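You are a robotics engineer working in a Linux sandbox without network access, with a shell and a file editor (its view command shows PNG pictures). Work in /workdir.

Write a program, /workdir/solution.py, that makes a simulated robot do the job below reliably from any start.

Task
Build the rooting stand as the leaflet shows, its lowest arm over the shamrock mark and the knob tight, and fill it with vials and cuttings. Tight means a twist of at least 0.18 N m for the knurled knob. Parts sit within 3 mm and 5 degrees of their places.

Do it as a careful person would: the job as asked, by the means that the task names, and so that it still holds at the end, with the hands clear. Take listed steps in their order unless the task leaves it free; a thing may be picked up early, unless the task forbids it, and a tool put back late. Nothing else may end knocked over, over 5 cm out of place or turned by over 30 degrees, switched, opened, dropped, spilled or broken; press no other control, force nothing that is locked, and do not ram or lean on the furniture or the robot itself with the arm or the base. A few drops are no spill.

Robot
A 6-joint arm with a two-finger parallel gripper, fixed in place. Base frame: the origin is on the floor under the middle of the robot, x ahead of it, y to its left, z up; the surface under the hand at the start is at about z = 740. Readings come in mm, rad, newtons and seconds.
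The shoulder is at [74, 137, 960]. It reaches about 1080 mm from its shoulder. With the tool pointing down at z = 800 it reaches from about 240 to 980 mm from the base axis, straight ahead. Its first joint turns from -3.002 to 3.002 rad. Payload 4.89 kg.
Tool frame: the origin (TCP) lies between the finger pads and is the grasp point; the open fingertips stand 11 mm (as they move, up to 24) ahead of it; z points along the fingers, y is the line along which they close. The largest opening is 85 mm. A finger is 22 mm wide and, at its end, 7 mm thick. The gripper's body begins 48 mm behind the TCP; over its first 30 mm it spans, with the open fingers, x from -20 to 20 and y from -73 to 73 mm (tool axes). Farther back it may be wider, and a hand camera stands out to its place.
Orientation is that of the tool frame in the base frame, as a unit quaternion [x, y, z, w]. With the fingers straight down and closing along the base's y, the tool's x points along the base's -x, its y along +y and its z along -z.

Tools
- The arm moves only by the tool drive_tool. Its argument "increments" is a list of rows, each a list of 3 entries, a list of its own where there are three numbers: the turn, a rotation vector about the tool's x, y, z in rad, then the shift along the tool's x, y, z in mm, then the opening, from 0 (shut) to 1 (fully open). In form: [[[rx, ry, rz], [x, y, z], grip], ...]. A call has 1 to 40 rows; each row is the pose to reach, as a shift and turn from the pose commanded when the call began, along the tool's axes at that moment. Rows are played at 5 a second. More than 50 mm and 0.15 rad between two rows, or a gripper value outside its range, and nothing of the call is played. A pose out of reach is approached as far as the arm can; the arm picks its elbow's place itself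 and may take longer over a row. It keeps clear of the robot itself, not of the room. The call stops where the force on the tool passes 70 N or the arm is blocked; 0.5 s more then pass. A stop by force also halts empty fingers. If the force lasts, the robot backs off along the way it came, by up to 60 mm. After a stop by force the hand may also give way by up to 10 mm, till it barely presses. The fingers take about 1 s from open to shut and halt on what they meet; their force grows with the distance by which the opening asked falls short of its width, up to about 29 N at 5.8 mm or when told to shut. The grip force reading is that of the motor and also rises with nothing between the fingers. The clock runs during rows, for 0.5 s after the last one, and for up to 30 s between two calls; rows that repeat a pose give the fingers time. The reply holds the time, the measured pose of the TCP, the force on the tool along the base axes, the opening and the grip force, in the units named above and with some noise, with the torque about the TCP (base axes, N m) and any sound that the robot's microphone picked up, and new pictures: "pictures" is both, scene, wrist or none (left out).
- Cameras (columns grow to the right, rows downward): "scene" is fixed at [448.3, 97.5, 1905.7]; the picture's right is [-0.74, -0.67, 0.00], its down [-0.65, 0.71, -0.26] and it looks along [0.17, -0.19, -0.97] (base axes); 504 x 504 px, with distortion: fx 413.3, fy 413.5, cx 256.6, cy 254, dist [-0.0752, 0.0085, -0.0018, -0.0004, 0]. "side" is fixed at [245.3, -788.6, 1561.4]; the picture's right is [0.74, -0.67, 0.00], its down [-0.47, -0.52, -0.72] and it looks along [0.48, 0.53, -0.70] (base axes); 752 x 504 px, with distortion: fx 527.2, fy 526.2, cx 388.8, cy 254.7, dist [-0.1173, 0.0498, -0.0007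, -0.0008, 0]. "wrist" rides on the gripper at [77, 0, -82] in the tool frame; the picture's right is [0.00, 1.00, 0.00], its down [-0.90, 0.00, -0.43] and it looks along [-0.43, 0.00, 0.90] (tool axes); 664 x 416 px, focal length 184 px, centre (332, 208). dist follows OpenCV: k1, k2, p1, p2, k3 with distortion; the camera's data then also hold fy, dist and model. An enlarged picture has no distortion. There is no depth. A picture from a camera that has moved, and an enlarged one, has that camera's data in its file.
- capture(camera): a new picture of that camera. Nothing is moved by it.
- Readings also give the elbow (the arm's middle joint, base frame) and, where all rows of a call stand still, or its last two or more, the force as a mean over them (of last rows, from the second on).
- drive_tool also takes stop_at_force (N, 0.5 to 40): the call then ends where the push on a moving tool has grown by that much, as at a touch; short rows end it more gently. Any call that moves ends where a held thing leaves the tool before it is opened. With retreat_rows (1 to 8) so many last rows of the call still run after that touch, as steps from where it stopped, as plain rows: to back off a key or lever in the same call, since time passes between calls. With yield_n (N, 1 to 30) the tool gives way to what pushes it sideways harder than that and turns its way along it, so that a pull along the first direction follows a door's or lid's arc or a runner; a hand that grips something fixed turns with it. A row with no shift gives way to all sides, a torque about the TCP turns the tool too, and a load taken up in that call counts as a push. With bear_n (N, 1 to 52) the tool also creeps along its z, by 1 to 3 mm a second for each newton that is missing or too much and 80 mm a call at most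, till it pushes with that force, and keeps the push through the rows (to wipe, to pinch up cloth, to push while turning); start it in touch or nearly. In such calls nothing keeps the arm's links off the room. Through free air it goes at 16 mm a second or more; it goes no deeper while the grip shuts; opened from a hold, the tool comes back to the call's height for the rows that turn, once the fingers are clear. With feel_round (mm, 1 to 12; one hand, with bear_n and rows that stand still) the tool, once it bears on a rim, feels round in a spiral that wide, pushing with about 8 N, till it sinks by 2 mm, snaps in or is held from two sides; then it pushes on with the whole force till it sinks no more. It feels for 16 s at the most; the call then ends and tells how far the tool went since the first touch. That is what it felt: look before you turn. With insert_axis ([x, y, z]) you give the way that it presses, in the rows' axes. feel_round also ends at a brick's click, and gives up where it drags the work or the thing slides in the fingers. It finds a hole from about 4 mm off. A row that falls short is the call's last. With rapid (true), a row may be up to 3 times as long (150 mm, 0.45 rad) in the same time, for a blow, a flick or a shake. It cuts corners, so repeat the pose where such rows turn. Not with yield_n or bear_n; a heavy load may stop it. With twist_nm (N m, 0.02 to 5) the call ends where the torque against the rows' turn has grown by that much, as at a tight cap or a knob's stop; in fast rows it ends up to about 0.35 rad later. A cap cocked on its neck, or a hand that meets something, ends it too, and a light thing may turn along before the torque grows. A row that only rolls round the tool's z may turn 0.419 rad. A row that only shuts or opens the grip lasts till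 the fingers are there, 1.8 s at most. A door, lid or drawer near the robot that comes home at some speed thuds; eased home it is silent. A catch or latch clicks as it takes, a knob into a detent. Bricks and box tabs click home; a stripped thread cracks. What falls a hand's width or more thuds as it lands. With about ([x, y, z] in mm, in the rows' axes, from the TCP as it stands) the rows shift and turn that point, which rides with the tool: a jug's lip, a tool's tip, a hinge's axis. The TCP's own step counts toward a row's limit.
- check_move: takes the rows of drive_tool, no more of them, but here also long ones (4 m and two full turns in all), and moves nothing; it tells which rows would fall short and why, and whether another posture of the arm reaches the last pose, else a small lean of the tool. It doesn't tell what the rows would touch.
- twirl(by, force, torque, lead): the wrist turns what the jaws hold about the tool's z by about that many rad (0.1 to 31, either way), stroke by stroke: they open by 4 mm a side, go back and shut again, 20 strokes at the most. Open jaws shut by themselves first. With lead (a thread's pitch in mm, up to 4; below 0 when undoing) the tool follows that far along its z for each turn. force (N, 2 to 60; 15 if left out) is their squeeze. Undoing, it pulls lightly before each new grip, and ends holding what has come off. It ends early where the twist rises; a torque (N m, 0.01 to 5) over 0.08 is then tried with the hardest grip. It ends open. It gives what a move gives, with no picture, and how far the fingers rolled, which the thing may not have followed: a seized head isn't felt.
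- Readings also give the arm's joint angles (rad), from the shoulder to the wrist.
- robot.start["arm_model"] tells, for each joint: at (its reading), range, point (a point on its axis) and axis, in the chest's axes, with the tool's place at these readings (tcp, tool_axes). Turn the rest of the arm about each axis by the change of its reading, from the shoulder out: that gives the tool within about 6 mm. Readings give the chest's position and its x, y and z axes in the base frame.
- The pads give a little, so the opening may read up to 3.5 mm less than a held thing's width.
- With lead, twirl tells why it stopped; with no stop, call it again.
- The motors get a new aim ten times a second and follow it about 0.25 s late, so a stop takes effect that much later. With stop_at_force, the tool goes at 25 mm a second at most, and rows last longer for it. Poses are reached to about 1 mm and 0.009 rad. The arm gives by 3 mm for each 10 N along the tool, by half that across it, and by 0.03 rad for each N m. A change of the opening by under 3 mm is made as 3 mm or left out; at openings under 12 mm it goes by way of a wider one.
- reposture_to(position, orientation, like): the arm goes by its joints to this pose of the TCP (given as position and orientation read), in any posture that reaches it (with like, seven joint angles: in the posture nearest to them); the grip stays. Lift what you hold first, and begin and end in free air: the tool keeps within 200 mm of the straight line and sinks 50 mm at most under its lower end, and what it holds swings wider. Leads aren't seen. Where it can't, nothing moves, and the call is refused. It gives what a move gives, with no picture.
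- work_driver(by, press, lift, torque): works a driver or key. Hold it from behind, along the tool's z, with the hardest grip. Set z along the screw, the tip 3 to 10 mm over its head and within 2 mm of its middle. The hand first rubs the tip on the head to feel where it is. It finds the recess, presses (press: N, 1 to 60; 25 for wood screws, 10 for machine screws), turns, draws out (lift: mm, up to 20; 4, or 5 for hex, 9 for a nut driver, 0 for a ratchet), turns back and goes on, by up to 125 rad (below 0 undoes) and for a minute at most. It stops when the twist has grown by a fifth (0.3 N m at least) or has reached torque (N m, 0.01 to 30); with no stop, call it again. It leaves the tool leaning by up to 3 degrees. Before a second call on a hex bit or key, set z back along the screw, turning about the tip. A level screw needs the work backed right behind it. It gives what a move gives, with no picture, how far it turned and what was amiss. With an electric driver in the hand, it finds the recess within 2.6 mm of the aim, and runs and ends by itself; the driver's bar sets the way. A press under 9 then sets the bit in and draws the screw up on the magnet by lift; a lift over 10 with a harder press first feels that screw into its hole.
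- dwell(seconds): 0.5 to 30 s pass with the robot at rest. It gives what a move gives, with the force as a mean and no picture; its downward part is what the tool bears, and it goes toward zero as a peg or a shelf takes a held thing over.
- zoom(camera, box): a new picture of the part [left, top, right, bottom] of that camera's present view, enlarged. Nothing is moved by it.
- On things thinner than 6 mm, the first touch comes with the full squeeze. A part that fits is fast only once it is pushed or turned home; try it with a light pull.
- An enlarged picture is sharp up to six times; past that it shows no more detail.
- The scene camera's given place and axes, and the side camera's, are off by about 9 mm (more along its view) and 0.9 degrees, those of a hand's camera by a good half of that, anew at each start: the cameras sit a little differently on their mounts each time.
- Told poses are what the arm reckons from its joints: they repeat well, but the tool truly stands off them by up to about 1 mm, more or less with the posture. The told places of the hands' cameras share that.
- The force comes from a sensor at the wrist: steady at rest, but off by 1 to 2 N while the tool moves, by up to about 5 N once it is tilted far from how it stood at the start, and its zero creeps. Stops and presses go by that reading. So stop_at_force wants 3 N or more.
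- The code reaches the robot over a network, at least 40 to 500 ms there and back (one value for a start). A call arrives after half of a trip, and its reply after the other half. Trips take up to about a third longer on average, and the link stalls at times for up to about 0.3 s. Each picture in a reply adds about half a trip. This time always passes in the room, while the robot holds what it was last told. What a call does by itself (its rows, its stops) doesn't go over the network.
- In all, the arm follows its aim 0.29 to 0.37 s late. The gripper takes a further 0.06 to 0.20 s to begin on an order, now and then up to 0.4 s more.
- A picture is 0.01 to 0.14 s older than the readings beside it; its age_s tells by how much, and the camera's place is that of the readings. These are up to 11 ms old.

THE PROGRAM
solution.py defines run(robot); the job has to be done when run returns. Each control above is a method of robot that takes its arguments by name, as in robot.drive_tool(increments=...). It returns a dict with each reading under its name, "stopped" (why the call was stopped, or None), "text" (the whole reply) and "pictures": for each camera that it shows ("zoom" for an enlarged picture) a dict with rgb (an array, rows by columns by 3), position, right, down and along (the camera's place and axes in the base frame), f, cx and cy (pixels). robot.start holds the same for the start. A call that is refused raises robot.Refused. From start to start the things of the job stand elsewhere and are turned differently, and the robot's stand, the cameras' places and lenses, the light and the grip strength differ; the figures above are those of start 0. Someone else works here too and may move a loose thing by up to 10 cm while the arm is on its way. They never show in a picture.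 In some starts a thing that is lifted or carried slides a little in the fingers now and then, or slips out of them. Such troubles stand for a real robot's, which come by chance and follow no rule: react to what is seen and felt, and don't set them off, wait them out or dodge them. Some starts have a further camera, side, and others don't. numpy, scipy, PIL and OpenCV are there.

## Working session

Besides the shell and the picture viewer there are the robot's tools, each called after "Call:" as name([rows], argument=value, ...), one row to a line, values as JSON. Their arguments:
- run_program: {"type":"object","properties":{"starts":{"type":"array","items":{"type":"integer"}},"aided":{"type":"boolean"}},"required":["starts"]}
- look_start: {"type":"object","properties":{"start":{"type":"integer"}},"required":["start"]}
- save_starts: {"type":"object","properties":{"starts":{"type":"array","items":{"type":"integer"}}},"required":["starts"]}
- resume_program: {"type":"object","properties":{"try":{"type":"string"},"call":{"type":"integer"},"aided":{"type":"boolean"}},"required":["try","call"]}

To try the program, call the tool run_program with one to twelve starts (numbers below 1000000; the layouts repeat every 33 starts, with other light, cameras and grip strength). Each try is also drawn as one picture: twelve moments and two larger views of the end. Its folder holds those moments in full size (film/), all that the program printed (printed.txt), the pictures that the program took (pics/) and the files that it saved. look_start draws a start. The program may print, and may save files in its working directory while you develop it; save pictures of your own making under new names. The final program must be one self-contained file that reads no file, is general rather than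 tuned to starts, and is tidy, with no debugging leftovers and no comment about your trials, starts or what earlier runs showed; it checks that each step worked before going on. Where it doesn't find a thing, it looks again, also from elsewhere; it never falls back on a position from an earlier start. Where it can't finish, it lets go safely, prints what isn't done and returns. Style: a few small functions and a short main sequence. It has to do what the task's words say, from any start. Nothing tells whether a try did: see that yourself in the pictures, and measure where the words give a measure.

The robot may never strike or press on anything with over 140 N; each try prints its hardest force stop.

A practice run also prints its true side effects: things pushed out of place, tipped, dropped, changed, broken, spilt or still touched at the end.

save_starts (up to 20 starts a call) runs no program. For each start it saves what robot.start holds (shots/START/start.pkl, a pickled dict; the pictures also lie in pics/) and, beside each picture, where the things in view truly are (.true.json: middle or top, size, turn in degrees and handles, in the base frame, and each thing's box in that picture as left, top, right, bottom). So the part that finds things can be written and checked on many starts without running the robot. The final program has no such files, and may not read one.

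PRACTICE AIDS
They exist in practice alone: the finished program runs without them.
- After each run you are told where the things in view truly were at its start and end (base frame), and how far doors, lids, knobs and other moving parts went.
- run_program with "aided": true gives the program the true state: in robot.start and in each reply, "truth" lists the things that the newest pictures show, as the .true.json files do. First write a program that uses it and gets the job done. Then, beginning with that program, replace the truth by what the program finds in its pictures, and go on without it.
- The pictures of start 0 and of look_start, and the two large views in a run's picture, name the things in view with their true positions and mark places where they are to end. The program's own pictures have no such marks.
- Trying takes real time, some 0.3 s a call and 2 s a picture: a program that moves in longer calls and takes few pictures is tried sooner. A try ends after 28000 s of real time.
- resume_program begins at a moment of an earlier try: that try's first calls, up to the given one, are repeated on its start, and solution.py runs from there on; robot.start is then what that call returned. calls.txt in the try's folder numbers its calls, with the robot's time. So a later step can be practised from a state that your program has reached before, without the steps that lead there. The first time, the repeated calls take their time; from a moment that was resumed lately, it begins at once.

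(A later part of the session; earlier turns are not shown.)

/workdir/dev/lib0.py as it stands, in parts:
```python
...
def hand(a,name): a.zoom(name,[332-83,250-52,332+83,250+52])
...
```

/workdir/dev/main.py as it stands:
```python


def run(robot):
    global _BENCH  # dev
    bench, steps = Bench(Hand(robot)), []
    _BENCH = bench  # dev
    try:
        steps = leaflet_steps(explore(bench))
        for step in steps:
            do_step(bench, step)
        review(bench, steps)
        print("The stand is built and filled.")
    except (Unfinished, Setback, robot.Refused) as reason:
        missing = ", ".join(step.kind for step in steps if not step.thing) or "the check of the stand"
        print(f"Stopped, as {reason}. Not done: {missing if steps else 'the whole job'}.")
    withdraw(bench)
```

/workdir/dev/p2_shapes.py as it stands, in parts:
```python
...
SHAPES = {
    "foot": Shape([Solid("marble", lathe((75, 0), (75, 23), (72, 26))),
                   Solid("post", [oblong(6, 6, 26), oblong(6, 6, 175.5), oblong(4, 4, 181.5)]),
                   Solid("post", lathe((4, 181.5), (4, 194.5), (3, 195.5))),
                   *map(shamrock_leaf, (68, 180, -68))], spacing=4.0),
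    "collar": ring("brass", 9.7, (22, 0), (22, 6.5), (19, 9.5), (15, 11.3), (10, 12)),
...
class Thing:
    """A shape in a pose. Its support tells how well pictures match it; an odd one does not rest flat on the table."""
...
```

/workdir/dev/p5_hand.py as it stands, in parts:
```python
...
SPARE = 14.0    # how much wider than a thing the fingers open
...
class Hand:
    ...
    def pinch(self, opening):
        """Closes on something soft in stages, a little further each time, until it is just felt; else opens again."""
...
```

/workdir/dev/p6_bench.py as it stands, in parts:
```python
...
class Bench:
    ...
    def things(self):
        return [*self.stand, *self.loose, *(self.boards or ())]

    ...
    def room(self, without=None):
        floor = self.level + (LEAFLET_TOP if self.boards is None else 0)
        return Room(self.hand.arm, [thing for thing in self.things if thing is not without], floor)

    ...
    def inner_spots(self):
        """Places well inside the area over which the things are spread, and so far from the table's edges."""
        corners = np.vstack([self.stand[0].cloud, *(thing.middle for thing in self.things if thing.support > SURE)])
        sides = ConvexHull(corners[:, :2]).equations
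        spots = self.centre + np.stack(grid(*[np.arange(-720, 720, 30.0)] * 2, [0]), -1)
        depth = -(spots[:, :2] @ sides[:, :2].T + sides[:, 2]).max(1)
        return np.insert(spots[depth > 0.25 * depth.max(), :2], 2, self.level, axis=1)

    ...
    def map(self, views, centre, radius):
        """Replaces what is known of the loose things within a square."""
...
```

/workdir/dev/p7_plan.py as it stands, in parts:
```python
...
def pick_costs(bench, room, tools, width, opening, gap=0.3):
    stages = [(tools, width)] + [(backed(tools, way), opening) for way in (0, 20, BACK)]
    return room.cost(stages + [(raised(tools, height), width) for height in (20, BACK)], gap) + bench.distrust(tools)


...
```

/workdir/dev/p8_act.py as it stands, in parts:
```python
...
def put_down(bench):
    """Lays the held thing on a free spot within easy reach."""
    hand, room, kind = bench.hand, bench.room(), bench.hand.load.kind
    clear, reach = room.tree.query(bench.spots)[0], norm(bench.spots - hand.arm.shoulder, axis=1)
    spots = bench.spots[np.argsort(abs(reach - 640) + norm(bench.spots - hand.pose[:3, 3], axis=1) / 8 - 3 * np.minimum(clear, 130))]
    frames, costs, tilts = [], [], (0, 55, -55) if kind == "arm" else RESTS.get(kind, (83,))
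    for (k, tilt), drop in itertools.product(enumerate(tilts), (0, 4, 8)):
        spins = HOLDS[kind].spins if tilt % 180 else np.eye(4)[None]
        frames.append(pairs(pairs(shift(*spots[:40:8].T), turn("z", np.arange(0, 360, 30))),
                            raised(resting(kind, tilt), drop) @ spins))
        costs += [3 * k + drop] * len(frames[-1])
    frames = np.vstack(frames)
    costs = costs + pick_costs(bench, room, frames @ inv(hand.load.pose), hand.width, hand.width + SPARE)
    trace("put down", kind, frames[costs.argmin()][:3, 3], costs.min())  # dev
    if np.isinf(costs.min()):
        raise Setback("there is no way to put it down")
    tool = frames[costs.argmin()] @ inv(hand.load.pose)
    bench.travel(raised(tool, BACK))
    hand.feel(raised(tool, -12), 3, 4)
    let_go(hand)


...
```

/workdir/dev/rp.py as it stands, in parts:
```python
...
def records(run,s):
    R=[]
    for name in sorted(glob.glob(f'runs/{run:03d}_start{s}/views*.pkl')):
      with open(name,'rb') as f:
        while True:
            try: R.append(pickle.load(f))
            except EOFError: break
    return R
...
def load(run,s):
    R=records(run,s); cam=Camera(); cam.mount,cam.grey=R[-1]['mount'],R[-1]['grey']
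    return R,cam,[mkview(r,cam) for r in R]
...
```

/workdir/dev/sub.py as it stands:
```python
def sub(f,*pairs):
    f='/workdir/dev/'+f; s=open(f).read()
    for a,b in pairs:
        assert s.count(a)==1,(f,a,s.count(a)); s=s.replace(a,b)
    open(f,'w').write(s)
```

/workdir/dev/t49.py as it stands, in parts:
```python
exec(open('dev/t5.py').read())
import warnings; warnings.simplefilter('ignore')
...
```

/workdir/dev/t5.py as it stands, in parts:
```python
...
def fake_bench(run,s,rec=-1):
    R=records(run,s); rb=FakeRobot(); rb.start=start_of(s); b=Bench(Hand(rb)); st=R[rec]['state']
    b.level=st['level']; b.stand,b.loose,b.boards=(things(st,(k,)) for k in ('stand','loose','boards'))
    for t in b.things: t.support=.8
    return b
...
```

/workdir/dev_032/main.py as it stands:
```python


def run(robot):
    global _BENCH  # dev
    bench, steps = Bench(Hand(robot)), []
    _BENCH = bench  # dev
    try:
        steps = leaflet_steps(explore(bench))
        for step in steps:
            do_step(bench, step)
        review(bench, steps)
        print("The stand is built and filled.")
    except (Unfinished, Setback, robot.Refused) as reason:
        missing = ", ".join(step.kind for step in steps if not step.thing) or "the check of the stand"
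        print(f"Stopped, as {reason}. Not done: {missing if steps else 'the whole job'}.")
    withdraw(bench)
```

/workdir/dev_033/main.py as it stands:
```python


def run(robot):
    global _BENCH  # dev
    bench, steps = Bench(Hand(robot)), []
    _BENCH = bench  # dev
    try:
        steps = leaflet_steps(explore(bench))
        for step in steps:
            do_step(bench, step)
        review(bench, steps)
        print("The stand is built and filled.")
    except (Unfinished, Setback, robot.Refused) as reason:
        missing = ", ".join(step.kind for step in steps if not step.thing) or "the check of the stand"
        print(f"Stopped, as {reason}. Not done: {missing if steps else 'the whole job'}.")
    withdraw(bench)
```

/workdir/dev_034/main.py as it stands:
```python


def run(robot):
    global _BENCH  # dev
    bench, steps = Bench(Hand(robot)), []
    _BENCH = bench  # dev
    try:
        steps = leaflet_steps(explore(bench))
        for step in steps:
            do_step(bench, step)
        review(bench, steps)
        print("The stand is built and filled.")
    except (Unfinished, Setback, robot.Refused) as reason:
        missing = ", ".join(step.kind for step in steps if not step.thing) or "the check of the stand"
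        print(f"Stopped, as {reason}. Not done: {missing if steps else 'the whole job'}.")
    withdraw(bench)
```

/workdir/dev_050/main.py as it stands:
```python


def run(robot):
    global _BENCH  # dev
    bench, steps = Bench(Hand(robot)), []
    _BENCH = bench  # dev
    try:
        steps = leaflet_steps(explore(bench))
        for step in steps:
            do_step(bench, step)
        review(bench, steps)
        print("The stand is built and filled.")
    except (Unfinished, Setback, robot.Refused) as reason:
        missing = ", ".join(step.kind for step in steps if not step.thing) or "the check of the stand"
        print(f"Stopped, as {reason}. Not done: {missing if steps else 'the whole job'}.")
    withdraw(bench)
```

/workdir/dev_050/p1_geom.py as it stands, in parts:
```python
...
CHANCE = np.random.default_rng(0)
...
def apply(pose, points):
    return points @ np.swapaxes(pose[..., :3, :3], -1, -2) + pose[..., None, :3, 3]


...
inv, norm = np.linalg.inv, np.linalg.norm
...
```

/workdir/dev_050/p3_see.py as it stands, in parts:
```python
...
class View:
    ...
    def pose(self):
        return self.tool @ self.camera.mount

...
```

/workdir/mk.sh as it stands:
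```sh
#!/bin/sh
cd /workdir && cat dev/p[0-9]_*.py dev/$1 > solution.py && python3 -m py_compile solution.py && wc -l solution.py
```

```bash
cd /workdir && ./mk.sh main.py; head -20 runs/052_start100/pinch.txt; python3 - <<'E'
import glob,re,numpy as np,collections
S=collections.defaultdict(list)
for f in sorted(glob.glob('/workdir/runs/052_*/pinch.txt')):
    for l in open(f):
        if l[0]=='C': continue
        W=[(float(a),float(b)) for a,b in re.findall(r'([\d.]+)/([\d.]+)',l)]
        S[l[0]].append((W,'A' in l,f.split('/')[3][9:],l.strip()))
for v,R in S.items():
    A=np.array([r[0] for r in R]); print(v,len(R),'alarms',sum(r[1] for r in R),'first w',np.percentile(A[:,0,0],[0,10,50,90,100]),'last w',np.percentile(A[:,-1,0],[0,10,50,90,100]),'maxF',np.percentile(A[:,:,1].max(1),[50,90,100]),'meanF',A[:,1:,1].mean().round(2))
    for r,a in zip(R,A):
        if np.ptp(a[:,0])>.65 or a[:,1].max()>2.6: print('    ',r[2],r[3])
E
```

```text
1697 solution.py
CUT purple [511. 479. 771.]
0 25.3/0.5@1.3 - - - | 25.3/0.1 25.3/0.4 | 25.3/0.6@5.6 25.3/0.7
1 27.5/0.1@1.6 - - - | 25.3/0.9 25.3/0.5 | 25.3/0.5A@5.1 25.3/0.3
2 33.6/0.0@1.6 - - - | 25.6/1.0 25.6/1.0 | 25.6/1.2A@5.0 25.6/1.0
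3 25.9/1.2A@2.8 - - - | 25.3/1.1 25.3/1.2 | 25.3/1.1@7.0 25.3/1.5
4 25.3/0.5@2.4 - - - | 25.3/0.5 25.3/0.5 | 25.3/0.6@6.4 25.3/0.5
5 27.2/0.0A@1.9 - - - | 25.0/1.8 25.0/0.8 | 25.0/0.8@6.0 25.0/1.2
0 25.3/0.9@1.4 - - - | 25.3/0.4 25.3/1.1 | 25.3/0.3@5.4 25.3/0.9
1 25.3/1.7A@1.8 - - - | 25.3/0.9 25.3/1.2 | 25.3/1.0@5.9 25.3/1.0
2 25.3/0.5@1.6 - - - | 25.3/0.7 25.3/0.3 | 25.3/1.2@5.6 25.3/0.3
3 25.6/0.7@2.4 - - - | 25.6/0.8 25.6/0.9 | 25.6/0.3@6.5 25.6/0.6
4 28.8/1.0A@1.7 - - - | 25.3/0.8 25.3/0.7 | 25.3/0.9@5.8 25.3/0.4
5 25.6/2.4A@1.9 - - - | 25.3/0.7 25.3/0.9 | 25.3/0.9@5.9 25.3/0.4
0 25.3/0.9@1.4 - - - | 25.3/1.2 25.3/0.5 | 25.3/0.8@5.4 25.3/0.5
1 25.6/0.7A@1.8 - - - | 25.3/0.6 25.3/0.0 | 25.3/1.1@5.8 25.3/0.8
2 25.3/1.6A@1.7 - - - | 25.0/0.5 25.0/0.7 | 25.0/0.6@5.8 25.0/0.9
3 25.3/0.9@3.2 - - - | 25.3/0.4 25.3/0.7 | 25.3/0.8@7.2 25.3/0.8
4 25.3/0.7A@1.7 - - - | 25.3/1.1 25.3/0.3 | 25.3/0.3@5.8 25.3/0.5
5 25.3/0.7@1.6 - - - | 25.3/0.5 25.3/0.7 | 25.3/1.2@5.6 25.3/0.3
0 27.5/0.1A@1.7 - - - | 25.3/0.8 25.0/0.0 | 25.0/0.5@5.8 25.0/0.7
0 60 alarms 12 first w [24.7 24.8 25.2 25.6 30. ] last w [24.7 24.8 25.2 25.3 25.6] maxF [1.   1.31 1.8 ] meanF 0.62
     100 0 27.5/0.1A@1.7 - - - | 25.3/0.8 25.0/0.0 | 25.0/0.5@5.8 25.0/0.7
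     100 0 28.2/0.9A@1.9 - - - | 25.3/1.3 25.3/0.8 | 25.3/0.4@6.2 25.3/1.4
     117 0 29.3/1.1A@1.9 - - - | 25.5/1.2 25.5/1.0 | 25.5/0.9@6.4 25.5/0.6
     117 0 30.0/1.1A@1.9 - - - | 25.1/1.2 25.1/0.5 | 25.1/0.7@6.3 25.1/1.1
1 60 alarms 16 first w [24.7  25.07 25.2  27.5  32.3 ] last w [24.7 24.8 25.2 25.3 25.7] maxF [0.9 1.4 1.7] meanF 0.57
     100 1 27.5/0.1@1.6 - - - | 25.3/0.9 25.3/0.5 | 25.3/0.5A@5.1 25.3/0.3
     100 1 30.1/1.1A@1.8 - - - | 25.6/1.4 25.3/0.5 | 25.3/0.8@5.9 25.3/1.0
     100 1 27.2/0.6A@1.8 - - - | 25.3/0.8 25.3/0.6 | 25.3/1.4@5.8 25.3/0.6
     100 1 27.5/0.1@1.6 - - - | 25.3/0.6 25.3/1.5 | 25.3/0.7A@4.9 25.3/1.3
     100 1 28.2/0.2A@1.8 - - - | 25.6/0.2 25.3/0.9 | 25.3/1.2@5.9 25.3/0.8
     105 1 26.4/0.1@1.5 - - - | 25.2/0.0 25.2/0.0 | 25.2/0.5A@4.4 25.2/0.3
     105 1 28.0/1.0A@1.8 - - - | 25.2/0.7 25.2/0.9 | 25.2/1.1@5.6 25.2/0.3
     117 1 32.3/1.7A@1.9 - - - | 24.7/1.5 24.7/1.4 | 24.7/1.0@6.3 24.7/1.7
     117 1 27.7/0.1@1.7 - - - | 25.1/0.8 25.1/0.6 | 25.1/0.3A@5.4 25.1/0.3
2 60 alarms 16 first w [20.8 24.8 25.2 27.5 33.6] last w [24.7 25.  25.2 25.6 25.6] maxF [ 0.9   1.42 19.3 ] meanF 0.57
     100 2 33.6/0.0@1.6 - - - | 25.6/1.0 25.6/1.0 | 25.6/1.2A@5.0 25.6/1.0
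     100 2 27.5/0.0@1.6 - - - | 25.0/0.8 25.0/0.9 | 25.0/0.9A@4.9 25.0/0.4
     100 2 20.8/0.0@1.5 - - - | 25.6/0.8 25.6/0.4 | 25.6/0.9A@4.9 25.6/0.3
     100 2 27.5/0.3@1.6 - - - | 25.3/1.2 25.3/0.8 | 25.3/0.5A@5.0 25.3/0.7
     100 2 25.3/8.1@1.5 - - - | 25.3/1.2 25.0/0.8 | 25.0/0.8@5.6 25.0/1.3
     105 2 28.8/0.1@1.5 - - - | 25.2/0.6 25.2/0.2 | 25.2/0.1A@4.4 25.2/0.2
     105 2 28.4/1.7A@1.7 - - - | 25.6/1.6 25.2/1.1 | 25.2/0.7@5.4 25.2/1.0
     105 2 28.0/0.0@1.5 - - - | 25.2/0.8 25.2/0.7 | 25.2/0.8A@4.4 25.2/0.4
     105 2 23.6/19.3@0.9 - - - | 25.2/0.4 25.2/0.8 | 25.2/0.9A@3.9 25.2/0.5
     105 2 28.0/0.1@1.5 - - - | 25.2/1.0 25.2/0.0 | 25.2/0.7A@4.4 25.2/0.5
     117 2 25.5/0.1@1.7 - - - | 24.7/1.4 24.7/1.2 | 24.7/0.5A@5.4 24.7/0.6
3 60 alarms 8 first w [25.1 25.1 25.5 25.7 34.6] last w [25.1 25.1 25.4 25.6 25.7] maxF [0.8 1.3 2.6] meanF 0.49
     100 3 34.6/0.6A@2.7 - - - | 25.6/1.0 25.6/0.0 | 25.6/1.2@6.8 25.6/0.4
     100 3 32.3/1.0A@2.7 - - - | 25.3/1.3 25.3/0.8 | 25.3/0.7@6.7 25.3/0.9
4 60 alarms 15 first w [24.7 24.7 25.  25.6 28.8] last w [24.7 24.7 25.  25.3 25.6] maxF [1.   1.41 2.  ] meanF 0.61
     100 4 28.8/1.0A@1.7 - - - | 25.3/0.8 25.3/0.7 | 25.3/0.9@5.8 25.3/0.4
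     117 4 26.2/1.1A@1.8 - - - | 25.1/1.0 25.1/0.8 | 25.1/0.3@6.3 25.1/1.1
5 60 alarms 11 first w [24.7 24.7 25.2 25.6 27.2] last w [24.3  24.7  25.05 25.3  25.7 ] maxF [1.   1.71 2.9 ] meanF 0.63
     100 5 27.2/0.0A@1.9 - - - | 25.0/1.8 25.0/0.8 | 25.0/0.8@6.0 25.0/1.2
     100 5 25.9/2.9A@1.9 - - - | 25.3/0.6 25.3/0.8 | 25.3/1.3@6.0 25.3/0.8
     100 5 25.0/1.5@1.8 - - - | 24.3/1.4 24.3/1.6 | 24.3/1.6@5.8 24.3/0.9
     117 5 25.8/1.0A@2.0 - - - | 24.7/0.9 24.7/0.9 | 24.7/0.7@6.4 24.7/1.3
```

```bash
cd /workdir && cat > dev/t50.py <<'E'
exec(open('dev/t5.py').read())
np.set_printoptions(precision=0,suppress=True,linewidth=200)
class Stop(Exception): pass
def stop(*a): raise Stop
for a in sys.argv[1:]:
    run,s=map(int,a.split(':')); R=records(run,s)
    n=next(k for k,r in enumerate(R) if r['state'] and r['state']['loose']); b=fake_bench(run,s,n)
    b.centre=np.r_[np.mean([t.middle for t in b.loose],0)[:2],b.level]; b.spots=b.inner_spots(); out=[]; prev=None
    for k,r in enumerate(R):
        if r['load'] and not (prev and prev['load']) and r['load'][0] in ('collar','arm','vial','spider','purple') and len(r['state']['stand']) in (1,3,12,16,19):
            st=r['state']; b.stand,b.loose=(things(st,(q,)) for q in ('stand','loose')); h=b.hand
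            h.pose,h.width,h.load=r['tool'],r['width'],Thing(*r['load']); b.travel=stop; log=[]; trace=lambda *a: log.append(a)
            try: put_down(b)
            except Stop: pass
            except Setback as e: log.append(('',str(e),np.zeros(3),99))
            l=log[-1]; out.append('%s c%.1f r%d clr%d d%d'%(l[1],l[3],norm(l[2][:2]-(60,0)),b.room().tree.query(l[2])[0],norm((l[2]-h.pose[:3,3])[:2])))
        prev=r
    print(s,len(b.spots),' | '.join(out),flush=True)
E
python3 dev/t50.py 51:99 51:80 51:100 51:101 51:104 51:105 51:108 51:110 51:114 51:115 51:117 51:74
```

```text
99 244 collar c0.4 r752 clr79 d242 | arm c0.2 r608 clr35 d286 | vial c0.0 r605 clr147 d380 | spider c0.2 r609 clr163 d414
80 288 collar c0.6 r661 clr42 d42 | arm c0.2 r597 clr63 d153 | vial c0.0 r614 clr147 d598 | spider c0.2 r579 clr136 d350 | purple c0.1 r498 clr157 d81
100 267 collar c0.3 r591 clr79 d292 | arm c0.1 r611 clr73 d314 | vial c0.0 r616 clr134 d663 | spider c0.1 r721 clr151 d583 | purple c0.1 r616 clr117 d358 | purple c0.1 r630 clr132 d392
101 277 collar c0.3 r553 clr63 d103 | arm c0.1 r687 clr47 d341 | vial c0.0 r598 clr130 d316 | spider c0.2 r613 clr110 d272 | purple c0.0 r604 clr163 d119
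104 280 collar c0.1 r603 clr42 d240 | collar c0.4 r616 clr77 d145 | arm c0.1 r648 clr114 d239 | vial c0.0 r607 clr156 d677 | spider c0.2 r732 clr225 d455 | purple c0.1 r614 clr171 d314
105 328 collar c0.4 r557 clr66 d46 | arm c0.2 r590 clr97 d121 | vial c0.0 r597 clr137 d584 | spider c0.1 r503 clr139 d434 | purple c0.2 r564 clr135 d351
108 258 collar c0.3 r481 clr76 d303 | arm c0.1 r520 clr92 d294 | vial c0.0 r587 clr145 d325 | spider c0.1 r657 clr131 d326 | purple c0.0 r600 clr153 d645 | purple c0.1 r601 clr218 d68
110 270 collar c0.5 r637 clr50 d286 | arm c0.1 r615 clr149 d80 | vial c0.0 r614 clr163 d648 | spider c0.3 r661 clr135 d228 | purple c0.2 r569 clr205 d671
114 274 collar c0.3 r730 clr79 d327 | arm c0.2 r674 clr60 d226 | vial c0.0 r599 clr151 d592 | spider c0.0 r707 clr200 d430 | purple c0.0 r609 clr170 d334
115 211 collar c0.6 r566 clr42 d457 | arm c0.2 r516 clr65 d336 | vial c0.0 r633 clr142 d154 | spider c0.2 r708 clr167 d468 | purple c0.2 r639 clr71 d449
117 261 collar c0.5 r693 clr54 d273 | arm c0.1 r636 clr49 d181 | vial c0.0 r603 clr147 d671 | spider c0.1 r688 clr102 d427 | purple c0.1 r600 clr155 d400
74 291 collar c0.4 r601 clr41 d238 | collar c0.4 r671 clr47 d161 | arm c0.2 r624 clr92 d41 | vial c0.0 r597 clr158 d658 | spider c0.2 r623 clr165 d793 | spider c0.1 r651 clr194 d834 | purple c0.1 r638 clr80 d373
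```

```bash
cd /workdir && python3 - <<'E'
exec(open('dev/sub.py').read())
sub('p8_act.py',
('''    costs = costs + pick_costs(bench, room, frames @ inv(hand.load.pose), hand.width, hand.width + SPARE)
''','''    gaps = room.tree.query(apply(frames, CHANCE.choice(SHAPES[kind].cloud, 40)))[0].min(1)
    costs = costs + ((60 - gaps).clip(0) / 25) ** 2
    costs += pick_costs(bench, room, frames @ inv(hand.load.pose), hand.width, hand.width + SPARE)
'''),
('spots[:40:8]','spots[:42:6]'))
E
time python3 dev/t50.py 51:99 51:115 51:117 51:101; ./mk.sh main.py
```

```text
99 244 collar c0.4 r752 clr79 d242 | arm c0.2 r697 clr109 d119 | vial c0.0 r605 clr147 d380 | spider c0.2 r609 clr163 d414
115 211 collar c0.8 r505 clr83 d447 | arm c0.3 r529 clr73 d306 | vial c0.0 r633 clr142 d154 | spider c0.2 r774 clr172 d506 | purple c0.2 r639 clr71 d449
117 261 collar c0.4 r766 clr76 d417 | arm c0.1 r873 clr81 d152 | vial c0.0 r603 clr147 d671 | spider c0.1 r646 clr189 d465 | purple c0.1 r600 clr155 d400
101 277 collar c0.4 r597 clr76 d311 | arm c0.1 r542 clr81 d229 | vial c0.0 r598 clr130 d316 | spider c0.2 r621 clr189 d468 | purple c0.0 r604 clr163 d119
1699 solution.py
real	0m53.559s
user	0m54.807s
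sys	0m0.119s
```

Call:
run_program(starts=[99,102,103,106,107,109,111,112,113,116,118,150])

```text
start 99: the program ran to its end; ended at 1613 s after 668 calls; force stops 0; side effects: none; picture: runs/053_start99/film.png
truly, at the start (base frame, mm): marble foot middle [727.0, -58.0, 838.0], turned -95.0 degrees; foot collar middle [753.0, 79.0, 746.0], turned -26.0 degrees; long sleeve middle [625.0, 235.0, 760.0], turned -159.0 degrees; oak arm middle [652.0, 378.0, 746.0], turned 49.0 degrees; spacer ring middle [653.0, -200.0, 748.0], turned -139.0 degrees; oak arm middle [651.0, 141.0, 746.0], turned 140.0 degrees; spacer ring middle [883.0, 138.0, 748.0], turned -52.0 degrees; oak arm middle [874.0, 286.0, 746.0], turned -114.0 degrees; spacer ring middle [808.0, 168.0, 748.0], turned 92.0 degrees; oak arm middle [838.0, 416.0, 746.0], turned 165.0 degrees; top washer middle [861.0, 16.0, 744.0], turned -156.0 degrees; blue vial middle [871.0, -42.0, 776.0], turned 21.0 degrees; spider plantlet middle [715.0, -609.0, 753.0], turned -135.0 degrees; blue vial middle [558.0, -4.0, 776.0], turned -165.0 degrees; purple cutting middle [552.0, -123.0, 754.0], turned 36.0 degrees; blue vial middle [840.0, -182.0, 776.0], turned -146.0 degrees
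truly, at the end (base frame, mm): marble foot middle [727.0, -59.0, 838.0], turned -93.0 degrees; foot collar middle [727.0, -58.0, 772.0], turned -63.0 degrees; long sleeve middle [727.0, -59.0, 798.0], turned 161.0 degrees; oak arm middle [690.0, -57.0, 824.0], turned 177.0 degrees; spacer ring middle [727.0, -59.0, 894.0], turned -136.0 degrees; oak arm middle [764.0, -61.0, 880.0], turned -3.0 degrees; spacer ring middle [727.0, -58.0, 866.0], turned -61.0 degrees; oak arm middle [730.0, -21.0, 908.0], turned 86.0 degrees; spacer ring middle [727.0, -59.0, 838.0], turned 72.0 degrees; oak arm middle [725.0, -96.0, 852.0], turned -93.0 degrees; top washer middle [726.0, -59.0, 918.0], turned -175.0 degrees; blue vial middle [723.0, -133.0, 834.0], turned 4.0 degrees; spider plantlet middle [800.0, -61.0, 914.0], turned -28.0 degrees; blue vial middle [732.0, 16.0, 890.0], turned 118.0 degrees; purple cutting middle [725.0, -132.0, 886.0], turned 21.0 degrees; blue vial middle [653.0, -55.0, 806.0], turned -90.0 degrees
0 collar it slipped out
twist 0.28 7
12 vial it slipped out
13 vial it slipped out
15 spider things are not where they were
17 spider the fingers are empty
The stand is built and filled.

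start 102: the program ran to its end; ended at 1465 s after 619 calls; force stops 0; side effects: none; picture: runs/053_start102/film.png
truly, at the start (base frame, mm): marble foot middle [503.0, 463.0, 838.0], turned -49.0 degrees; foot collar middle [159.0, 453.0, 746.0], turned -124.0 degrees; long sleeve middle [385.0, 422.0, 760.0], turned 149.0 degrees; oak arm middle [30.0, 601.0, 746.0], turned -130.0 degrees; spacer ring middle [146.0, 718.0, 748.0], turned 144.0 degrees; oak arm middle [304.0, 787.0, 746.0], turned 151.0 degrees; spacer ring middle [151.0, 627.0, 748.0], turned 130.0 degrees; oak arm middle [9.0, 795.0, 746.0], turned -23.0 degrees; spacer ring middle [66.0, 467.0, 748.0], turned 161.0 degrees; oak arm middle [389.0, 593.0, 746.0], turned -43.0 degrees; top washer middle [301.0, 681.0, 744.0], turned 80.0 degrees; blue vial middle [532.0, 246.0, 776.0], turned 120.0 degrees; blue vial middle [632.0, 147.0, 776.0], turned 10.0 degrees; purple cutting middle [658.0, 384.0, 770.0], turned 48.0 degrees; blue vial middle [460.0, 329.0, 776.0], turned 109.0 degrees; spider plantlet middle [774.0, 110.0, 757.0], turned -8.0 degrees
truly, at the end (base frame, mm): marble foot middle [503.0, 463.0, 838.0], turned -49.0 degrees; foot collar middle [504.0, 464.0, 772.0], turned -135.0 degrees; long sleeve middle [504.0, 464.0, 798.0], turned 135.0 degrees; oak arm middle [475.0, 439.0, 824.0], turned -139.0 degrees; spacer ring middle [503.0, 464.0, 866.0], turned 137.0 degrees; oak arm middle [531.0, 488.0, 880.0], turned 41.0 degrees; spacer ring middle [503.0, 463.0, 894.0], turned 118.0 degrees; oak arm middle [528.0, 435.0, 852.0], turned -49.0 degrees; spacer ring middle [504.0, 463.0, 838.0], turned 167.0 degrees; oak arm middle [479.0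, 492.0, 908.0], turned 131.0 degrees; top washer middle [504.0, 463.0, 918.0], turned 176.0 degrees; blue vial middle [455.0, 519.0, 890.0], turned 113.0 degrees; spider plantlet middle [557.0, 513.0, 914.0], turned 29.0 degrees; blue vial middle [447.0, 414.0, 806.0], turned 71.0 degrees; purple cutting middle [455.0, 517.0, 942.0], turned -85.0 degrees; blue vial middle [560.0, 513.0, 862.0], turned 68.0 degrees
twist 0.37 10
18 purple the grip is not free after all
18 purple the grip is not free after all
The stand is built and filled.

start 103: the program ran to its end; ended at 1274 s after 517 calls; force stops 0; side effects: none; picture: runs/053_start103/film.png
truly, at the start (base frame, mm): marble foot middle [388.0, 552.0, 838.0], turned -54.0 degrees; foot collar middle [244.0, 609.0, 746.0], turned -2.0 degrees; long sleeve middle [221.0, 766.0, 760.0], turned 163.0 degrees; oak arm middle [113.0, 834.0, 746.0], turned -60.0 degrees; spacer ring middle [205.0, 467.0, 748.0], turned -103.0 degrees; oak arm middle [92.0, 592.0, 746.0], turned 94.0 degrees; spacer ring middle [466.0, 664.0, 748.0], turned 80.0 degrees; oak arm middle [226.0, 890.0, 746.0], turned -63.0 degrees; spacer ring middle [265.0, 723.0, 748.0], turned 48.0 degrees; oak arm middle [343.0, 966.0, 746.0], turned 148.0 degrees; top washer middle [191.0, 702.0, 744.0], turned 83.0 degrees; blue vial middle [305.0, 346.0, 776.0], turned 163.0 degrees; spider plantlet middle [282.0, 273.0, 757.0], turned 16.0 degrees; blue vial middle [366.0, 357.0, 776.0], turned 135.0 degrees; purple cutting middle [644.0, 362.0, 770.0], turned -135.0 degrees; blue vial middle [773.0, 215.0, 776.0], turned 156.0 degrees
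truly, at the end (base frame, mm): marble foot middle [388.0, 552.0, 838.0], turned -54.0 degrees; foot collar middle [389.0, 552.0, 772.0], turned -19.0 degrees; long sleeve middle [389.0, 553.0, 798.0], turned 173.0 degrees; oak arm middle [410.0, 522.0, 852.0], turned -54.0 degrees; spacer ring middle [388.0, 552.0, 866.0], turned -94.0 degrees; oak arm middle [357.0, 530.0, 824.0], turned -144.0 degrees; spacer ring middle [388.0, 553.0, 894.0], turned 71.0 degrees; oak arm middle [418.0, 575.0, 880.0], turned 36.0 degrees; spacer ring middle [389.0, 553.0, 838.0], turned 55.0 degrees; oak arm middle [366.0, 583.0, 908.0], turned 126.0 degrees; top washer middle [388.0, 552.0, 918.0], turned 57.0 degrees; blue vial middle [344.0, 612.0, 890.0], turned -153.0 degrees; spider plantlet middle [326.0, 510.0, 858.0], turned -3.0 degrees; blue vial middle [448.0, 597.0, 862.0], turned 105.0 degrees; purple cutting middle [342.0, 614.0, 942.0], turned 136.0 degrees; blue vial middle [327.0, 508.0, 806.0], turned -158.0 degrees
twist 0.3 4
The stand is built and filled.

start 106: the program ran to its end; ended at 1394 s after 619 calls; force stops 0; side effects: rs cutting3 broken; picture: runs/053_start106/film.png
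truly, at the start (base frame, mm): marble foot middle [310.0, 432.0, 838.0], turned -74.0 degrees; foot collar middle [473.0, 651.0, 746.0], turned 151.0 degrees; long sleeve middle [73.0, 591.0, 760.0], turned 179.0 degrees; oak arm middle [40.0, 729.0, 746.0], turned 137.0 degrees; spacer ring middle [528.0, 612.0, 748.0], turned -177.0 degrees; oak arm middle [213.0, 684.0, 746.0], turned -8.0 degrees; spacer ring middle [333.0, 882.0, 748.0], turned 75.0 degrees; oak arm middle [371.0, 786.0, 746.0], turned -61.0 degrees; spacer ring middle [327.0, 650.0, 748.0], turned -101.0 degrees; oak arm middle [189.0, 926.0, 746.0], turned -92.0 degrees; top washer middle [385.0, 570.0, 744.0], turned -106.0 degrees; blue vial middle [481.0, 487.0, 776.0], turned -49.0 degrees; spider plantlet middle [890.0, 257.0, 753.0], turned -126.0 degrees; blue vial middle [473.0, 210.0, 776.0], turned -106.0 degrees; purple cutting middle [484.0, 408.0, 757.0], turned 160.0 degrees; blue vial middle [548.0, 501.0, 776.0], turned 149.0 degrees
truly, at the end (base frame, mm): marble foot middle [310.0, 432.0, 838.0], turned -74.0 degrees; foot collar middle [310.0, 432.0, 772.0], turned 136.0 degrees; long sleeve middle [310.0, 432.0, 798.0], turned -171.0 degrees; oak arm middle [321.0, 396.0, 852.0], turned -74.0 degrees; spacer ring middle [310.0, 432.0, 894.0], turned -169.0 degrees; oak arm middle [274.0, 422.0, 824.0], turned -165.0 degrees; spacer ring middle [311.0, 433.0, 838.0], turned -25.0 degrees; oak arm middle [346.0, 443.0, 880.0], turned 15.0 degrees; spacer ring middle [310.0, 433.0, 866.0], turned -86.0 degrees; oak arm middle [300.0, 469.0, 908.0], turned 105.0 degrees; top washer middle [310.0, 432.0, 918.0], turned -104.0 degrees; blue vial middle [383.0, 453.0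, 862.0], turned -76.0 degrees; spider plantlet middle [380.0, 451.0, 914.0], turned 61.0 degrees; blue vial middle [239.0, 413.0, 806.0], turned 15.0 degrees; purple cutting middle [293.0, 507.0, 942.0], turned 48.0 degrees; blue vial middle [330.0, 360.0, 834.0], turned 147.0 degrees
4 arm things are not where they were
twist 0.27 4
18 purple it did not go home
18 purple the fingers are empty
The stand is built and filled.

start 107: the program ran to its end; ended at 1432 s after 598 calls; force stops 0; side effects: none; picture: runs/053_start107/film.png
truly, at the start (base frame, mm): marble foot middle [592.0, 187.0, 838.0], turned -91.0 degrees; foot collar middle [722.0, 244.0, 746.0], turned -50.0 degrees; long sleeve middle [808.0, 548.0, 760.0], turned -154.0 degrees; oak arm middle [348.0, 417.0, 746.0], turned 146.0 degrees; spacer ring middle [562.0, 635.0, 748.0], turned -11.0 degrees; oak arm middle [669.0, 366.0, 746.0], turned -164.0 degrees; spacer ring middle [498.0, 329.0, 748.0], turned -78.0 degrees; oak arm middle [479.0, 452.0, 746.0], turned -1.0 degrees; spacer ring middle [579.0, 476.0, 748.0], turned -177.0 degrees; oak arm middle [678.0, 522.0, 746.0], turned 82.0 degrees; top washer middle [680.0, 693.0, 744.0], turned 112.0 degrees; blue vial middle [772.0, 4.0, 776.0], turned 45.0 degrees; spider plantlet middle [477.0, 186.0, 754.0], turned -70.0 degrees; blue vial middle [625.0, -260.0, 776.0], turned -149.0 degrees; purple cutting middle [674.0, -298.0, 753.0], turned 118.0 degrees; blue vial middle [415.0, -39.0, 776.0], turned -31.0 degrees
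truly, at the end (base frame, mm): marble foot middle [592.0, 187.0, 838.0], turned -92.0 degrees; foot collar middle [591.0, 186.0, 772.0], turned -71.0 degrees; long sleeve middle [592.0, 187.0, 798.0], turned -55.0 degrees; oak arm middle [591.0, 149.0, 852.0], turned -92.0 degrees; spacer ring middle [592.0, 186.0, 866.0], turned -44.0 degrees; oak arm middle [593.0, 224.0, 908.0], turned 88.0 degrees; spacer ring middle [591.0, 187.0, 894.0], turned -98.0 degrees; oak arm middle [554.0, 188.0, 824.0], turned 178.0 degrees; spacer ring middle [593.0, 187.0, 838.0], turned 159.0 degrees; oak arm middle [629.0, 186.0, 880.0], turned -1.0 degrees; top washer middle [592.0, 187.0, 918.0], turned 82.0 degrees; blue vial middle [667.0, 185.0, 862.0], turned 18.0 degrees; spider plantlet middle [666.0, 187.0, 914.0], turned -26.0 degrees; blue vial middle [590.0, 112.0, 834.0], turned -128.0 degrees; purple cutting middle [596.0, 259.0, 942.0], turned -62.0 degrees; blue vial middle [594.0, 261.0, 890.0], turned -36.0 degrees
3 spacer the grip missed
twist 0.27 5
The stand is built and filled.

start 109: the program ran to its end; ended at 1394 s after 570 calls; force stops 0; side effects: none; picture: runs/053_start109/film.png
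truly, at the start (base frame, mm): marble foot middle [673.0, -146.0, 838.0], turned -74.0 degrees; foot collar middle [513.0, -21.0, 746.0], turned 85.0 degrees; long sleeve middle [749.0, 244.0, 760.0], turned -19.0 degrees; oak arm middle [773.0, 81.0, 746.0], turned -104.0 degrees; spacer ring middle [842.0, 146.0, 748.0], turned 125.0 degrees; oak arm middle [567.0, 197.0, 746.0], turned 126.0 degrees; spacer ring middle [583.0, 371.0, 748.0], turned -73.0 degrees; oak arm middle [833.0, 264.0, 746.0], turned 128.0 degrees; spacer ring middle [752.0, 310.0, 748.0], turned 73.0 degrees; oak arm middle [578.0, 59.0, 746.0], turned 167.0 degrees; top washer middle [498.0, -149.0, 744.0], turned 86.0 degrees; blue vial middle [803.0, -191.0, 776.0], turned 106.0 degrees; spider plantlet middle [390.0, -498.0, 753.0], turned 42.0 degrees; blue vial middle [765.0, -576.0, 776.0], turned 72.0 degrees; purple cutting middle [925.0, -542.0, 757.0], turned 11.0 degrees; blue vial middle [432.0, -433.0, 776.0], turned -120.0 degrees
truly, at the end (base frame, mm): marble foot middle [673.0, -147.0, 838.0], turned -74.0 degrees; foot collar middle [673.0, -147.0, 772.0], turned 80.0 degrees; long sleeve middle [673.0, -147.0, 798.0], turned -20.0 degrees; oak arm middle [709.0, -136.0, 880.0], turned 16.0 degrees; spacer ring middle [673.0, -146.0, 894.0], turned 103.0 degrees; oak arm middle [637.0, -157.0, 824.0], turned -164.0 degrees; spacer ring middle [673.0, -146.0, 866.0], turned -91.0 degrees; oak arm middle [684.0, -183.0, 852.0], turned -74.0 degrees; spacer ring middle [674.0, -147.0, 838.0], turned 92.0 degrees; oak arm middle [663.0, -111.0, 908.0], turned 105.0 degrees; top washer middle [673.0, -147.0, 918.0], turned 118.0 degrees; blue vial middle [653.0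, -74.0, 890.0], turned 102.0 degrees; spider plantlet middle [602.0, -164.0, 858.0], turned -57.0 degrees; blue vial middle [602.0, -167.0, 806.0], turned 145.0 degrees; purple cutting middle [652.0, -72.0, 942.0], turned 119.0 degrees; blue vial middle [694.0, -219.0, 834.0], turned 147.0 degrees
twist 0.27 3
The stand is built and filled.

start 111: the program ran to its end; ended at 1574 s after 640 calls; force stops 0; side effects: none; picture: runs/053_start111/film.png
truly, at the start (base frame, mm): marble foot middle [635.0, 230.0, 838.0], turned -90.0 degrees; foot collar middle [478.0, 289.0, 746.0], turned 166.0 degrees; long sleeve middle [681.0, 351.0, 760.0], turned -73.0 degrees; oak arm middle [352.0, 525.0, 746.0], turned 107.0 degrees; spacer ring middle [597.0, 447.0, 748.0], turned -61.0 degrees; oak arm middle [724.0, 466.0, 746.0], turned 3.0 degrees; spacer ring middle [848.0, 489.0, 748.0], turned -152.0 degrees; oak arm middle [575.0, 678.0, 746.0], turned 168.0 degrees; spacer ring middle [573.0, 536.0, 748.0], turned 157.0 degrees; oak arm middle [926.0, 550.0, 746.0], turned 5.0 degrees; top washer middle [726.0, 696.0, 744.0], turned -21.0 degrees; blue vial middle [415.0, 121.0, 776.0], turned -118.0 degrees; spider plantlet middle [764.0, 105.0, 753.0], turned -99.0 degrees; blue vial middle [766.0, 191.0, 776.0], turned 145.0 degrees; purple cutting middle [567.0, -189.0, 756.0], turned 89.0 degrees; blue vial middle [528.0, -220.0, 776.0], turned 46.0 degrees
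truly, at the end (base frame, mm): marble foot middle [635.0, 230.0, 838.0], turned -90.0 degrees; foot collar middle [635.0, 231.0, 772.0], turned 126.0 degrees; long sleeve middle [634.0, 230.0, 798.0], turned -94.0 degrees; oak arm middle [597.0, 230.0, 824.0], turned 180.0 degrees; spacer ring middle [635.0, 230.0, 838.0], turned -57.0 degrees; oak arm middle [672.0, 230.0, 880.0], turned 0.0 degrees; spacer ring middle [634.0, 230.0, 894.0], turned -165.0 degrees; oak arm middle [635.0, 193.0, 852.0], turned -90.0 degrees; spacer ring middle [635.0, 231.0, 866.0], turned 137.0 degrees; oak arm middle [635.0, 268.0, 908.0], turned 89.0 degrees; top washer middle [634.0, 230.0, 918.0], turned -45.0 degrees; blue vial middle [636.0, 305.0, 890.0], turned -102.0 degrees; spider plantlet middle [563.0, 231.0, 858.0], turned -129.0 degrees; blue vial middle [710.0, 229.0, 862.0], turned -172.0 degrees; purple cutting middle [636.0, 302.0, 942.0], turned -100.0 degrees; blue vial middle [634.0, 155.0, 834.0], turned 18.0 degrees
2 arm it slipped out
twist 0.3 7
17 spider none is to be seen or reached
The stand is built and filled.

start 112: the program ran to its end; ended at 1274 s after 558 calls; force stops 0; side effects: none; picture: runs/053_start112/film.png
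truly, at the start (base frame, mm): marble foot middle [388.0, 520.0, 838.0], turned -51.0 degrees; foot collar middle [372.0, 356.0, 746.0], turned -41.0 degrees; long sleeve middle [473.0, 632.0, 760.0], turned -48.0 degrees; oak arm middle [200.0, 546.0, 746.0], turned -134.0 degrees; spacer ring middle [296.0, 684.0, 748.0], turned 12.0 degrees; oak arm middle [59.0, 733.0, 746.0], turned -48.0 degrees; spacer ring middle [359.0, 904.0, 748.0], turned 41.0 degrees; oak arm middle [168.0, 757.0, 746.0], turned -23.0 degrees; spacer ring middle [307.0, 801.0, 748.0], turned -149.0 degrees; oak arm middle [208.0, 870.0, 746.0], turned 143.0 degrees; top washer middle [429.0, 669.0, 744.0], turned -89.0 degrees; blue vial middle [386.0, 271.0, 776.0], turned 44.0 degrees; spider plantlet middle [490.0, 215.0, 753.0], turned 5.0 degrees; blue vial middle [688.0, 455.0, 776.0], turned -29.0 degrees; purple cutting middle [804.0, 587.0, 757.0], turned 172.0 degrees; blue vial middle [353.0, 228.0, 776.0], turned -47.0 degrees
truly, at the end (base frame, mm): marble foot middle [389.0, 520.0, 838.0], turned -51.0 degrees; foot collar middle [389.0, 520.0, 772.0], turned -35.0 degrees; long sleeve middle [389.0, 519.0, 798.0], turned -51.0 degrees; oak arm middle [360.0, 496.0, 824.0], turned -141.0 degrees; spacer ring middle [389.0, 520.0, 838.0], turned 24.0 degrees; oak arm middle [412.0, 491.0, 852.0], turned -51.0 degrees; spacer ring middle [388.0, 520.0, 866.0], turned 30.0 degrees; oak arm middle [417.0, 544.0, 880.0], turned 39.0 degrees; spacer ring middle [389.0, 520.0, 894.0], turned -154.0 degrees; oak arm middle [365.0, 549.0, 908.0], turned 128.0 degrees; top washer middle [389.0, 520.0, 918.0], turned -113.0 degrees; blue vial middle [331.0, 473.0, 806.0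], turned -42.0 degrees; spider plantlet middle [333.0, 475.0, 858.0], turned -100.0 degrees; blue vial middle [447.0, 567.0, 862.0], turned -46.0 degrees; purple cutting middle [340.0, 578.0, 942.0], turned -170.0 degrees; blue vial middle [342.0, 579.0, 890.0], turned -51.0 degrees
twist 0.3 5
18 purple the grip is not free after all
The stand is built and filled.

start 113: the program ran to its end; ended at 1483 s after 585 calls; force stops 0; side effects: none; picture: runs/053_start113/film.png
truly, at the start (base frame, mm): marble foot middle [735.0, -323.0, 838.0], turned -126.0 degrees; foot collar middle [648.0, -157.0, 746.0], turned -54.0 degrees; long sleeve middle [903.0, 104.0, 760.0], turned -61.0 degrees; oak arm middle [736.0, -76.0, 746.0], turned -122.0 degrees; spacer ring middle [916.0, -214.0, 748.0], turned -149.0 degrees; oak arm middle [870.0, 6.0, 746.0], turned 122.0 degrees; spacer ring middle [784.0, 84.0, 748.0], turned -38.0 degrees; oak arm middle [977.0, -84.0, 746.0], turned 175.0 degrees; spacer ring middle [546.0, -69.0, 748.0], turned -67.0 degrees; oak arm middle [1087.0, -296.0, 746.0], turned -45.0 degrees; top washer middle [798.0, -196.0, 744.0], turned 180.0 degrees; blue vial middle [573.0, -566.0, 776.0], turned -146.0 degrees; spider plantlet middle [435.0, -418.0, 773.0], turned 62.0 degrees; blue vial middle [362.0, -589.0, 776.0], turned 73.0 degrees; purple cutting middle [277.0, -413.0, 757.0], turned -50.0 degrees; blue vial middle [628.0, -228.0, 776.0], turned -134.0 degrees
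truly, at the end (base frame, mm): marble foot middle [735.0, -324.0, 838.0], turned -127.0 degrees; foot collar middle [735.0, -324.0, 772.0], turned 174.0 degrees; long sleeve middle [735.0, -324.0, 798.0], turned 0.0 degrees; oak arm middle [705.0, -301.0, 824.0], turned 143.0 degrees; spacer ring middle [735.0, -323.0, 894.0], turned -155.0 degrees; oak arm middle [713.0, -354.0, 852.0], turned -127.0 degrees; spacer ring middle [735.0, -324.0, 866.0], turned -36.0 degrees; oak arm middle [758.0, -294.0, 908.0], turned 52.0 degrees; spacer ring middle [735.0, -324.0, 838.0], turned -58.0 degrees; oak arm middle [765.0, -346.0, 880.0], turned -37.0 degrees; top washer middle [735.0, -323.0, 918.0], turned 170.0 degrees; blue vial middle [690.0, -383.0, 834.0], turned -142.0 degrees; spider plantlet middle [672.0, -279.0, 858.0], turned 22.0 degrees; blue vial middle [780.0, -264.0, 890.0], turned 138.0 degrees; purple cutting middle [687.0, -382.0, 886.0], turned 150.0 degrees; blue vial middle [796.0, -369.0, 862.0], turned -123.0 degrees
3 spacer things are not where they were
twist 0.27 7
The stand is built and filled.

start 116: the program ran to its end; ended at 1295 s after 550 calls; force stops 0; side effects: none; picture: runs/053_start116/film.png
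truly, at the start (base frame, mm): marble foot middle [437.0, 496.0, 838.0], turned -38.0 degrees; foot collar middle [82.0, 629.0, 746.0], turned -48.0 degrees; long sleeve middle [307.0, 785.0, 760.0], turned -62.0 degrees; oak arm middle [277.0, 412.0, 746.0], turned 31.0 degrees; spacer ring middle [283.0, 661.0, 748.0], turned -145.0 degrees; oak arm middle [245.0, 521.0, 746.0], turned -148.0 degrees; spacer ring middle [311.0, 865.0, 748.0], turned 131.0 degrees; oak arm middle [202.0, 806.0, 746.0], turned 80.0 degrees; spacer ring middle [125.0, 713.0, 748.0], turned 98.0 degrees; oak arm middle [402.0, 894.0, 746.0], turned 150.0 degrees; top washer middle [342.0, 641.0, 744.0], turned 166.0 degrees; blue vial middle [488.0, 614.0, 776.0], turned 77.0 degrees; spider plantlet middle [537.0, 341.0, 756.0], turned 85.0 degrees; blue vial middle [849.0, 227.0, 776.0], turned 115.0 degrees; purple cutting middle [454.0, 94.0, 757.0], turned -33.0 degrees; blue vial middle [597.0, 403.0, 776.0], turned -111.0 degrees
truly, at the end (base frame, mm): marble foot middle [437.0, 495.0, 838.0], turned -38.0 degrees; foot collar middle [437.0, 496.0, 772.0], turned -75.0 degrees; long sleeve middle [437.0, 495.0, 798.0], turned -2.0 degrees; oak arm middle [467.0, 472.0, 852.0], turned -37.0 degrees; spacer ring middle [438.0, 496.0, 838.0], turned -136.0 degrees; oak arm middle [414.0, 465.0, 824.0], turned -127.0 degrees; spacer ring middle [437.0, 495.0, 894.0], turned 104.0 degrees; oak arm middle [460.0, 525.0, 880.0], turned 52.0 degrees; spacer ring middle [437.0, 495.0, 866.0], turned 109.0 degrees; oak arm middle [408.0, 519.0, 908.0], turned 142.0 degrees; top washer middle [437.0, 495.0, 918.0], turned 146.0 degrees; blue vial middle [379.0, 542.0, 890.0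], turned 69.0 degrees; spider plantlet middle [392.0, 433.0, 858.0], turned 120.0 degrees; blue vial middle [392.0, 436.0, 806.0], turned 166.0 degrees; purple cutting middle [378.0, 544.0, 942.0], turned 97.0 degrees; blue vial middle [498.0, 450.0, 834.0], turned -71.0 degrees
8 arm things are not where they were
twist 0.27 6
18 purple the grip is not free after all
The stand is built and filled.

start 118: the program ran to its end; ended at 1445 s after 545 calls; force stops 0; side effects: none; picture: runs/053_start118/film.png
truly, at the start (base frame, mm): marble foot middle [662.0, -449.0, 838.0], turned 3.0 degrees; foot collar middle [804.0, -218.0, 746.0], turned -139.0 degrees; long sleeve middle [767.0, -140.0, 760.0], turned 79.0 degrees; oak arm middle [586.0, -95.0, 746.0], turned -158.0 degrees; spacer ring middle [724.0, 5.0, 748.0], turned 168.0 degrees; oak arm middle [856.0, -89.0, 746.0], turned -59.0 degrees; spacer ring middle [705.0, -259.0, 748.0], turned -87.0 degrees; oak arm middle [1020.0, -312.0, 746.0], turned -99.0 degrees; spacer ring middle [874.0, -264.0, 748.0], turned 54.0 degrees; oak arm middle [954.0, -213.0, 746.0], turned -124.0 degrees; top washer middle [678.0, -199.0, 744.0], turned -36.0 degrees; blue vial middle [502.0, -333.0, 776.0], turned 74.0 degrees; spider plantlet middle [430.0, -468.0, 753.0], turned 145.0 degrees; blue vial middle [541.0, -771.0, 776.0], turned -17.0 degrees; purple cutting middle [217.0, -491.0, 757.0], turned -22.0 degrees; blue vial middle [304.0, -713.0, 776.0], turned 166.0 degrees
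truly, at the end (base frame, mm): marble foot middle [661.0, -449.0, 838.0], turned 4.0 degrees; foot collar middle [662.0, -450.0, 772.0], turned -174.0 degrees; long sleeve middle [661.0, -449.0, 798.0], turned 66.0 degrees; oak arm middle [663.0, -487.0, 824.0], turned -87.0 degrees; spacer ring middle [661.0, -449.0, 866.0], turned 165.0 degrees; oak arm middle [698.0, -447.0, 852.0], turned 3.0 degrees; spacer ring middle [661.0, -450.0, 894.0], turned -22.0 degrees; oak arm middle [623.0, -452.0, 908.0], turned -177.0 degrees; spacer ring middle [661.0, -449.0, 838.0], turned 25.0 degrees; oak arm middle [659.0, -412.0, 880.0], turned 93.0 degrees; top washer middle [661.0, -450.0, 918.0], turned 40.0 degrees; blue vial middle [656.0, -375.0, 862.0], turned -4.0 degrees; spider plantlet middle [666.0, -521.0, 858.0], turned -76.0 degrees; blue vial middle [586.0, -454.0, 890.0], turned -12.0 degrees; purple cutting middle [736.0, -442.0, 886.0], turned 76.0 degrees; blue vial middle [665.0, -524.0, 806.0], turned 50.0 degrees
0 collar the grip is not free after all
twist 0.26 2
The stand is built and filled.

start 150: the program ran to its end; ended at 1536 s after 620 calls; force stops 0; side effects: none; picture: runs/053_start150/film.png
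truly, at the start (base frame, mm): marble foot middle [515.0, 567.0, 838.0], turned 44.0 degrees; foot collar middle [375.0, 361.0, 746.0], turned 75.0 degrees; long sleeve middle [345.0, 804.0, 760.0], turned -143.0 degrees; oak arm middle [277.0, 629.0, 746.0], turned 73.0 degrees; spacer ring middle [105.0, 875.0, 748.0], turned 30.0 degrees; oak arm middle [191.0, 527.0, 746.0], turned -132.0 degrees; spacer ring middle [307.0, 497.0, 748.0], turned -71.0 degrees; oak arm middle [124.0, 760.0, 746.0], turned -57.0 degrees; spacer ring middle [334.0, 562.0, 748.0], turned -134.0 degrees; oak arm middle [340.0, 949.0, 746.0], turned 77.0 degrees; top washer middle [665.0, 495.0, 744.0], turned -2.0 degrees; blue vial middle [875.0, 273.0, 776.0], turned 34.0 degrees; spider plantlet middle [693.0, 121.0, 754.0], turned 61.0 degrees; blue vial middle [392.0, 463.0, 776.0], turned -13.0 degrees; purple cutting middle [686.0, 521.0, 753.0], turned -125.0 degrees; blue vial middle [674.0, 77.0, 776.0], turned -91.0 degrees
truly, at the end (base frame, mm): marble foot middle [515.0, 567.0, 838.0], turned 45.0 degrees; foot collar middle [516.0, 567.0, 772.0], turned 71.0 degrees; long sleeve middle [516.0, 566.0, 798.0], turned -94.0 degrees; oak arm middle [541.0, 593.0, 852.0], turned 45.0 degrees; spacer ring middle [515.0, 567.0, 838.0], turned 29.0 degrees; oak arm middle [489.0, 593.0, 880.0], turned 135.0 degrees; spacer ring middle [515.0, 566.0, 866.0], turned -69.0 degrees; oak arm middle [542.0, 540.0, 824.0], turned -45.0 degrees; spacer ring middle [515.0, 566.0, 894.0], turned -108.0 degrees; oak arm middle [489.0, 540.0, 908.0], turned -135.0 degrees; top washer middle [515.0, 566.0, 918.0], turned 21.0 degrees; blue vial middle [569.0, 514.0, 806.0], turned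 86.0 degrees; spider plantlet middle [465.0, 620.0, 914.0], turned -141.0 degrees; blue vial middle [463.0, 619.0, 862.0], turned -32.0 degrees; purple cutting middle [463.0, 516.0, 942.0], turned 77.0 degrees; blue vial middle [568.0, 620.0, 834.0], turned -97.0 degrees
twist 0.32 5
The stand is built and filled.
```

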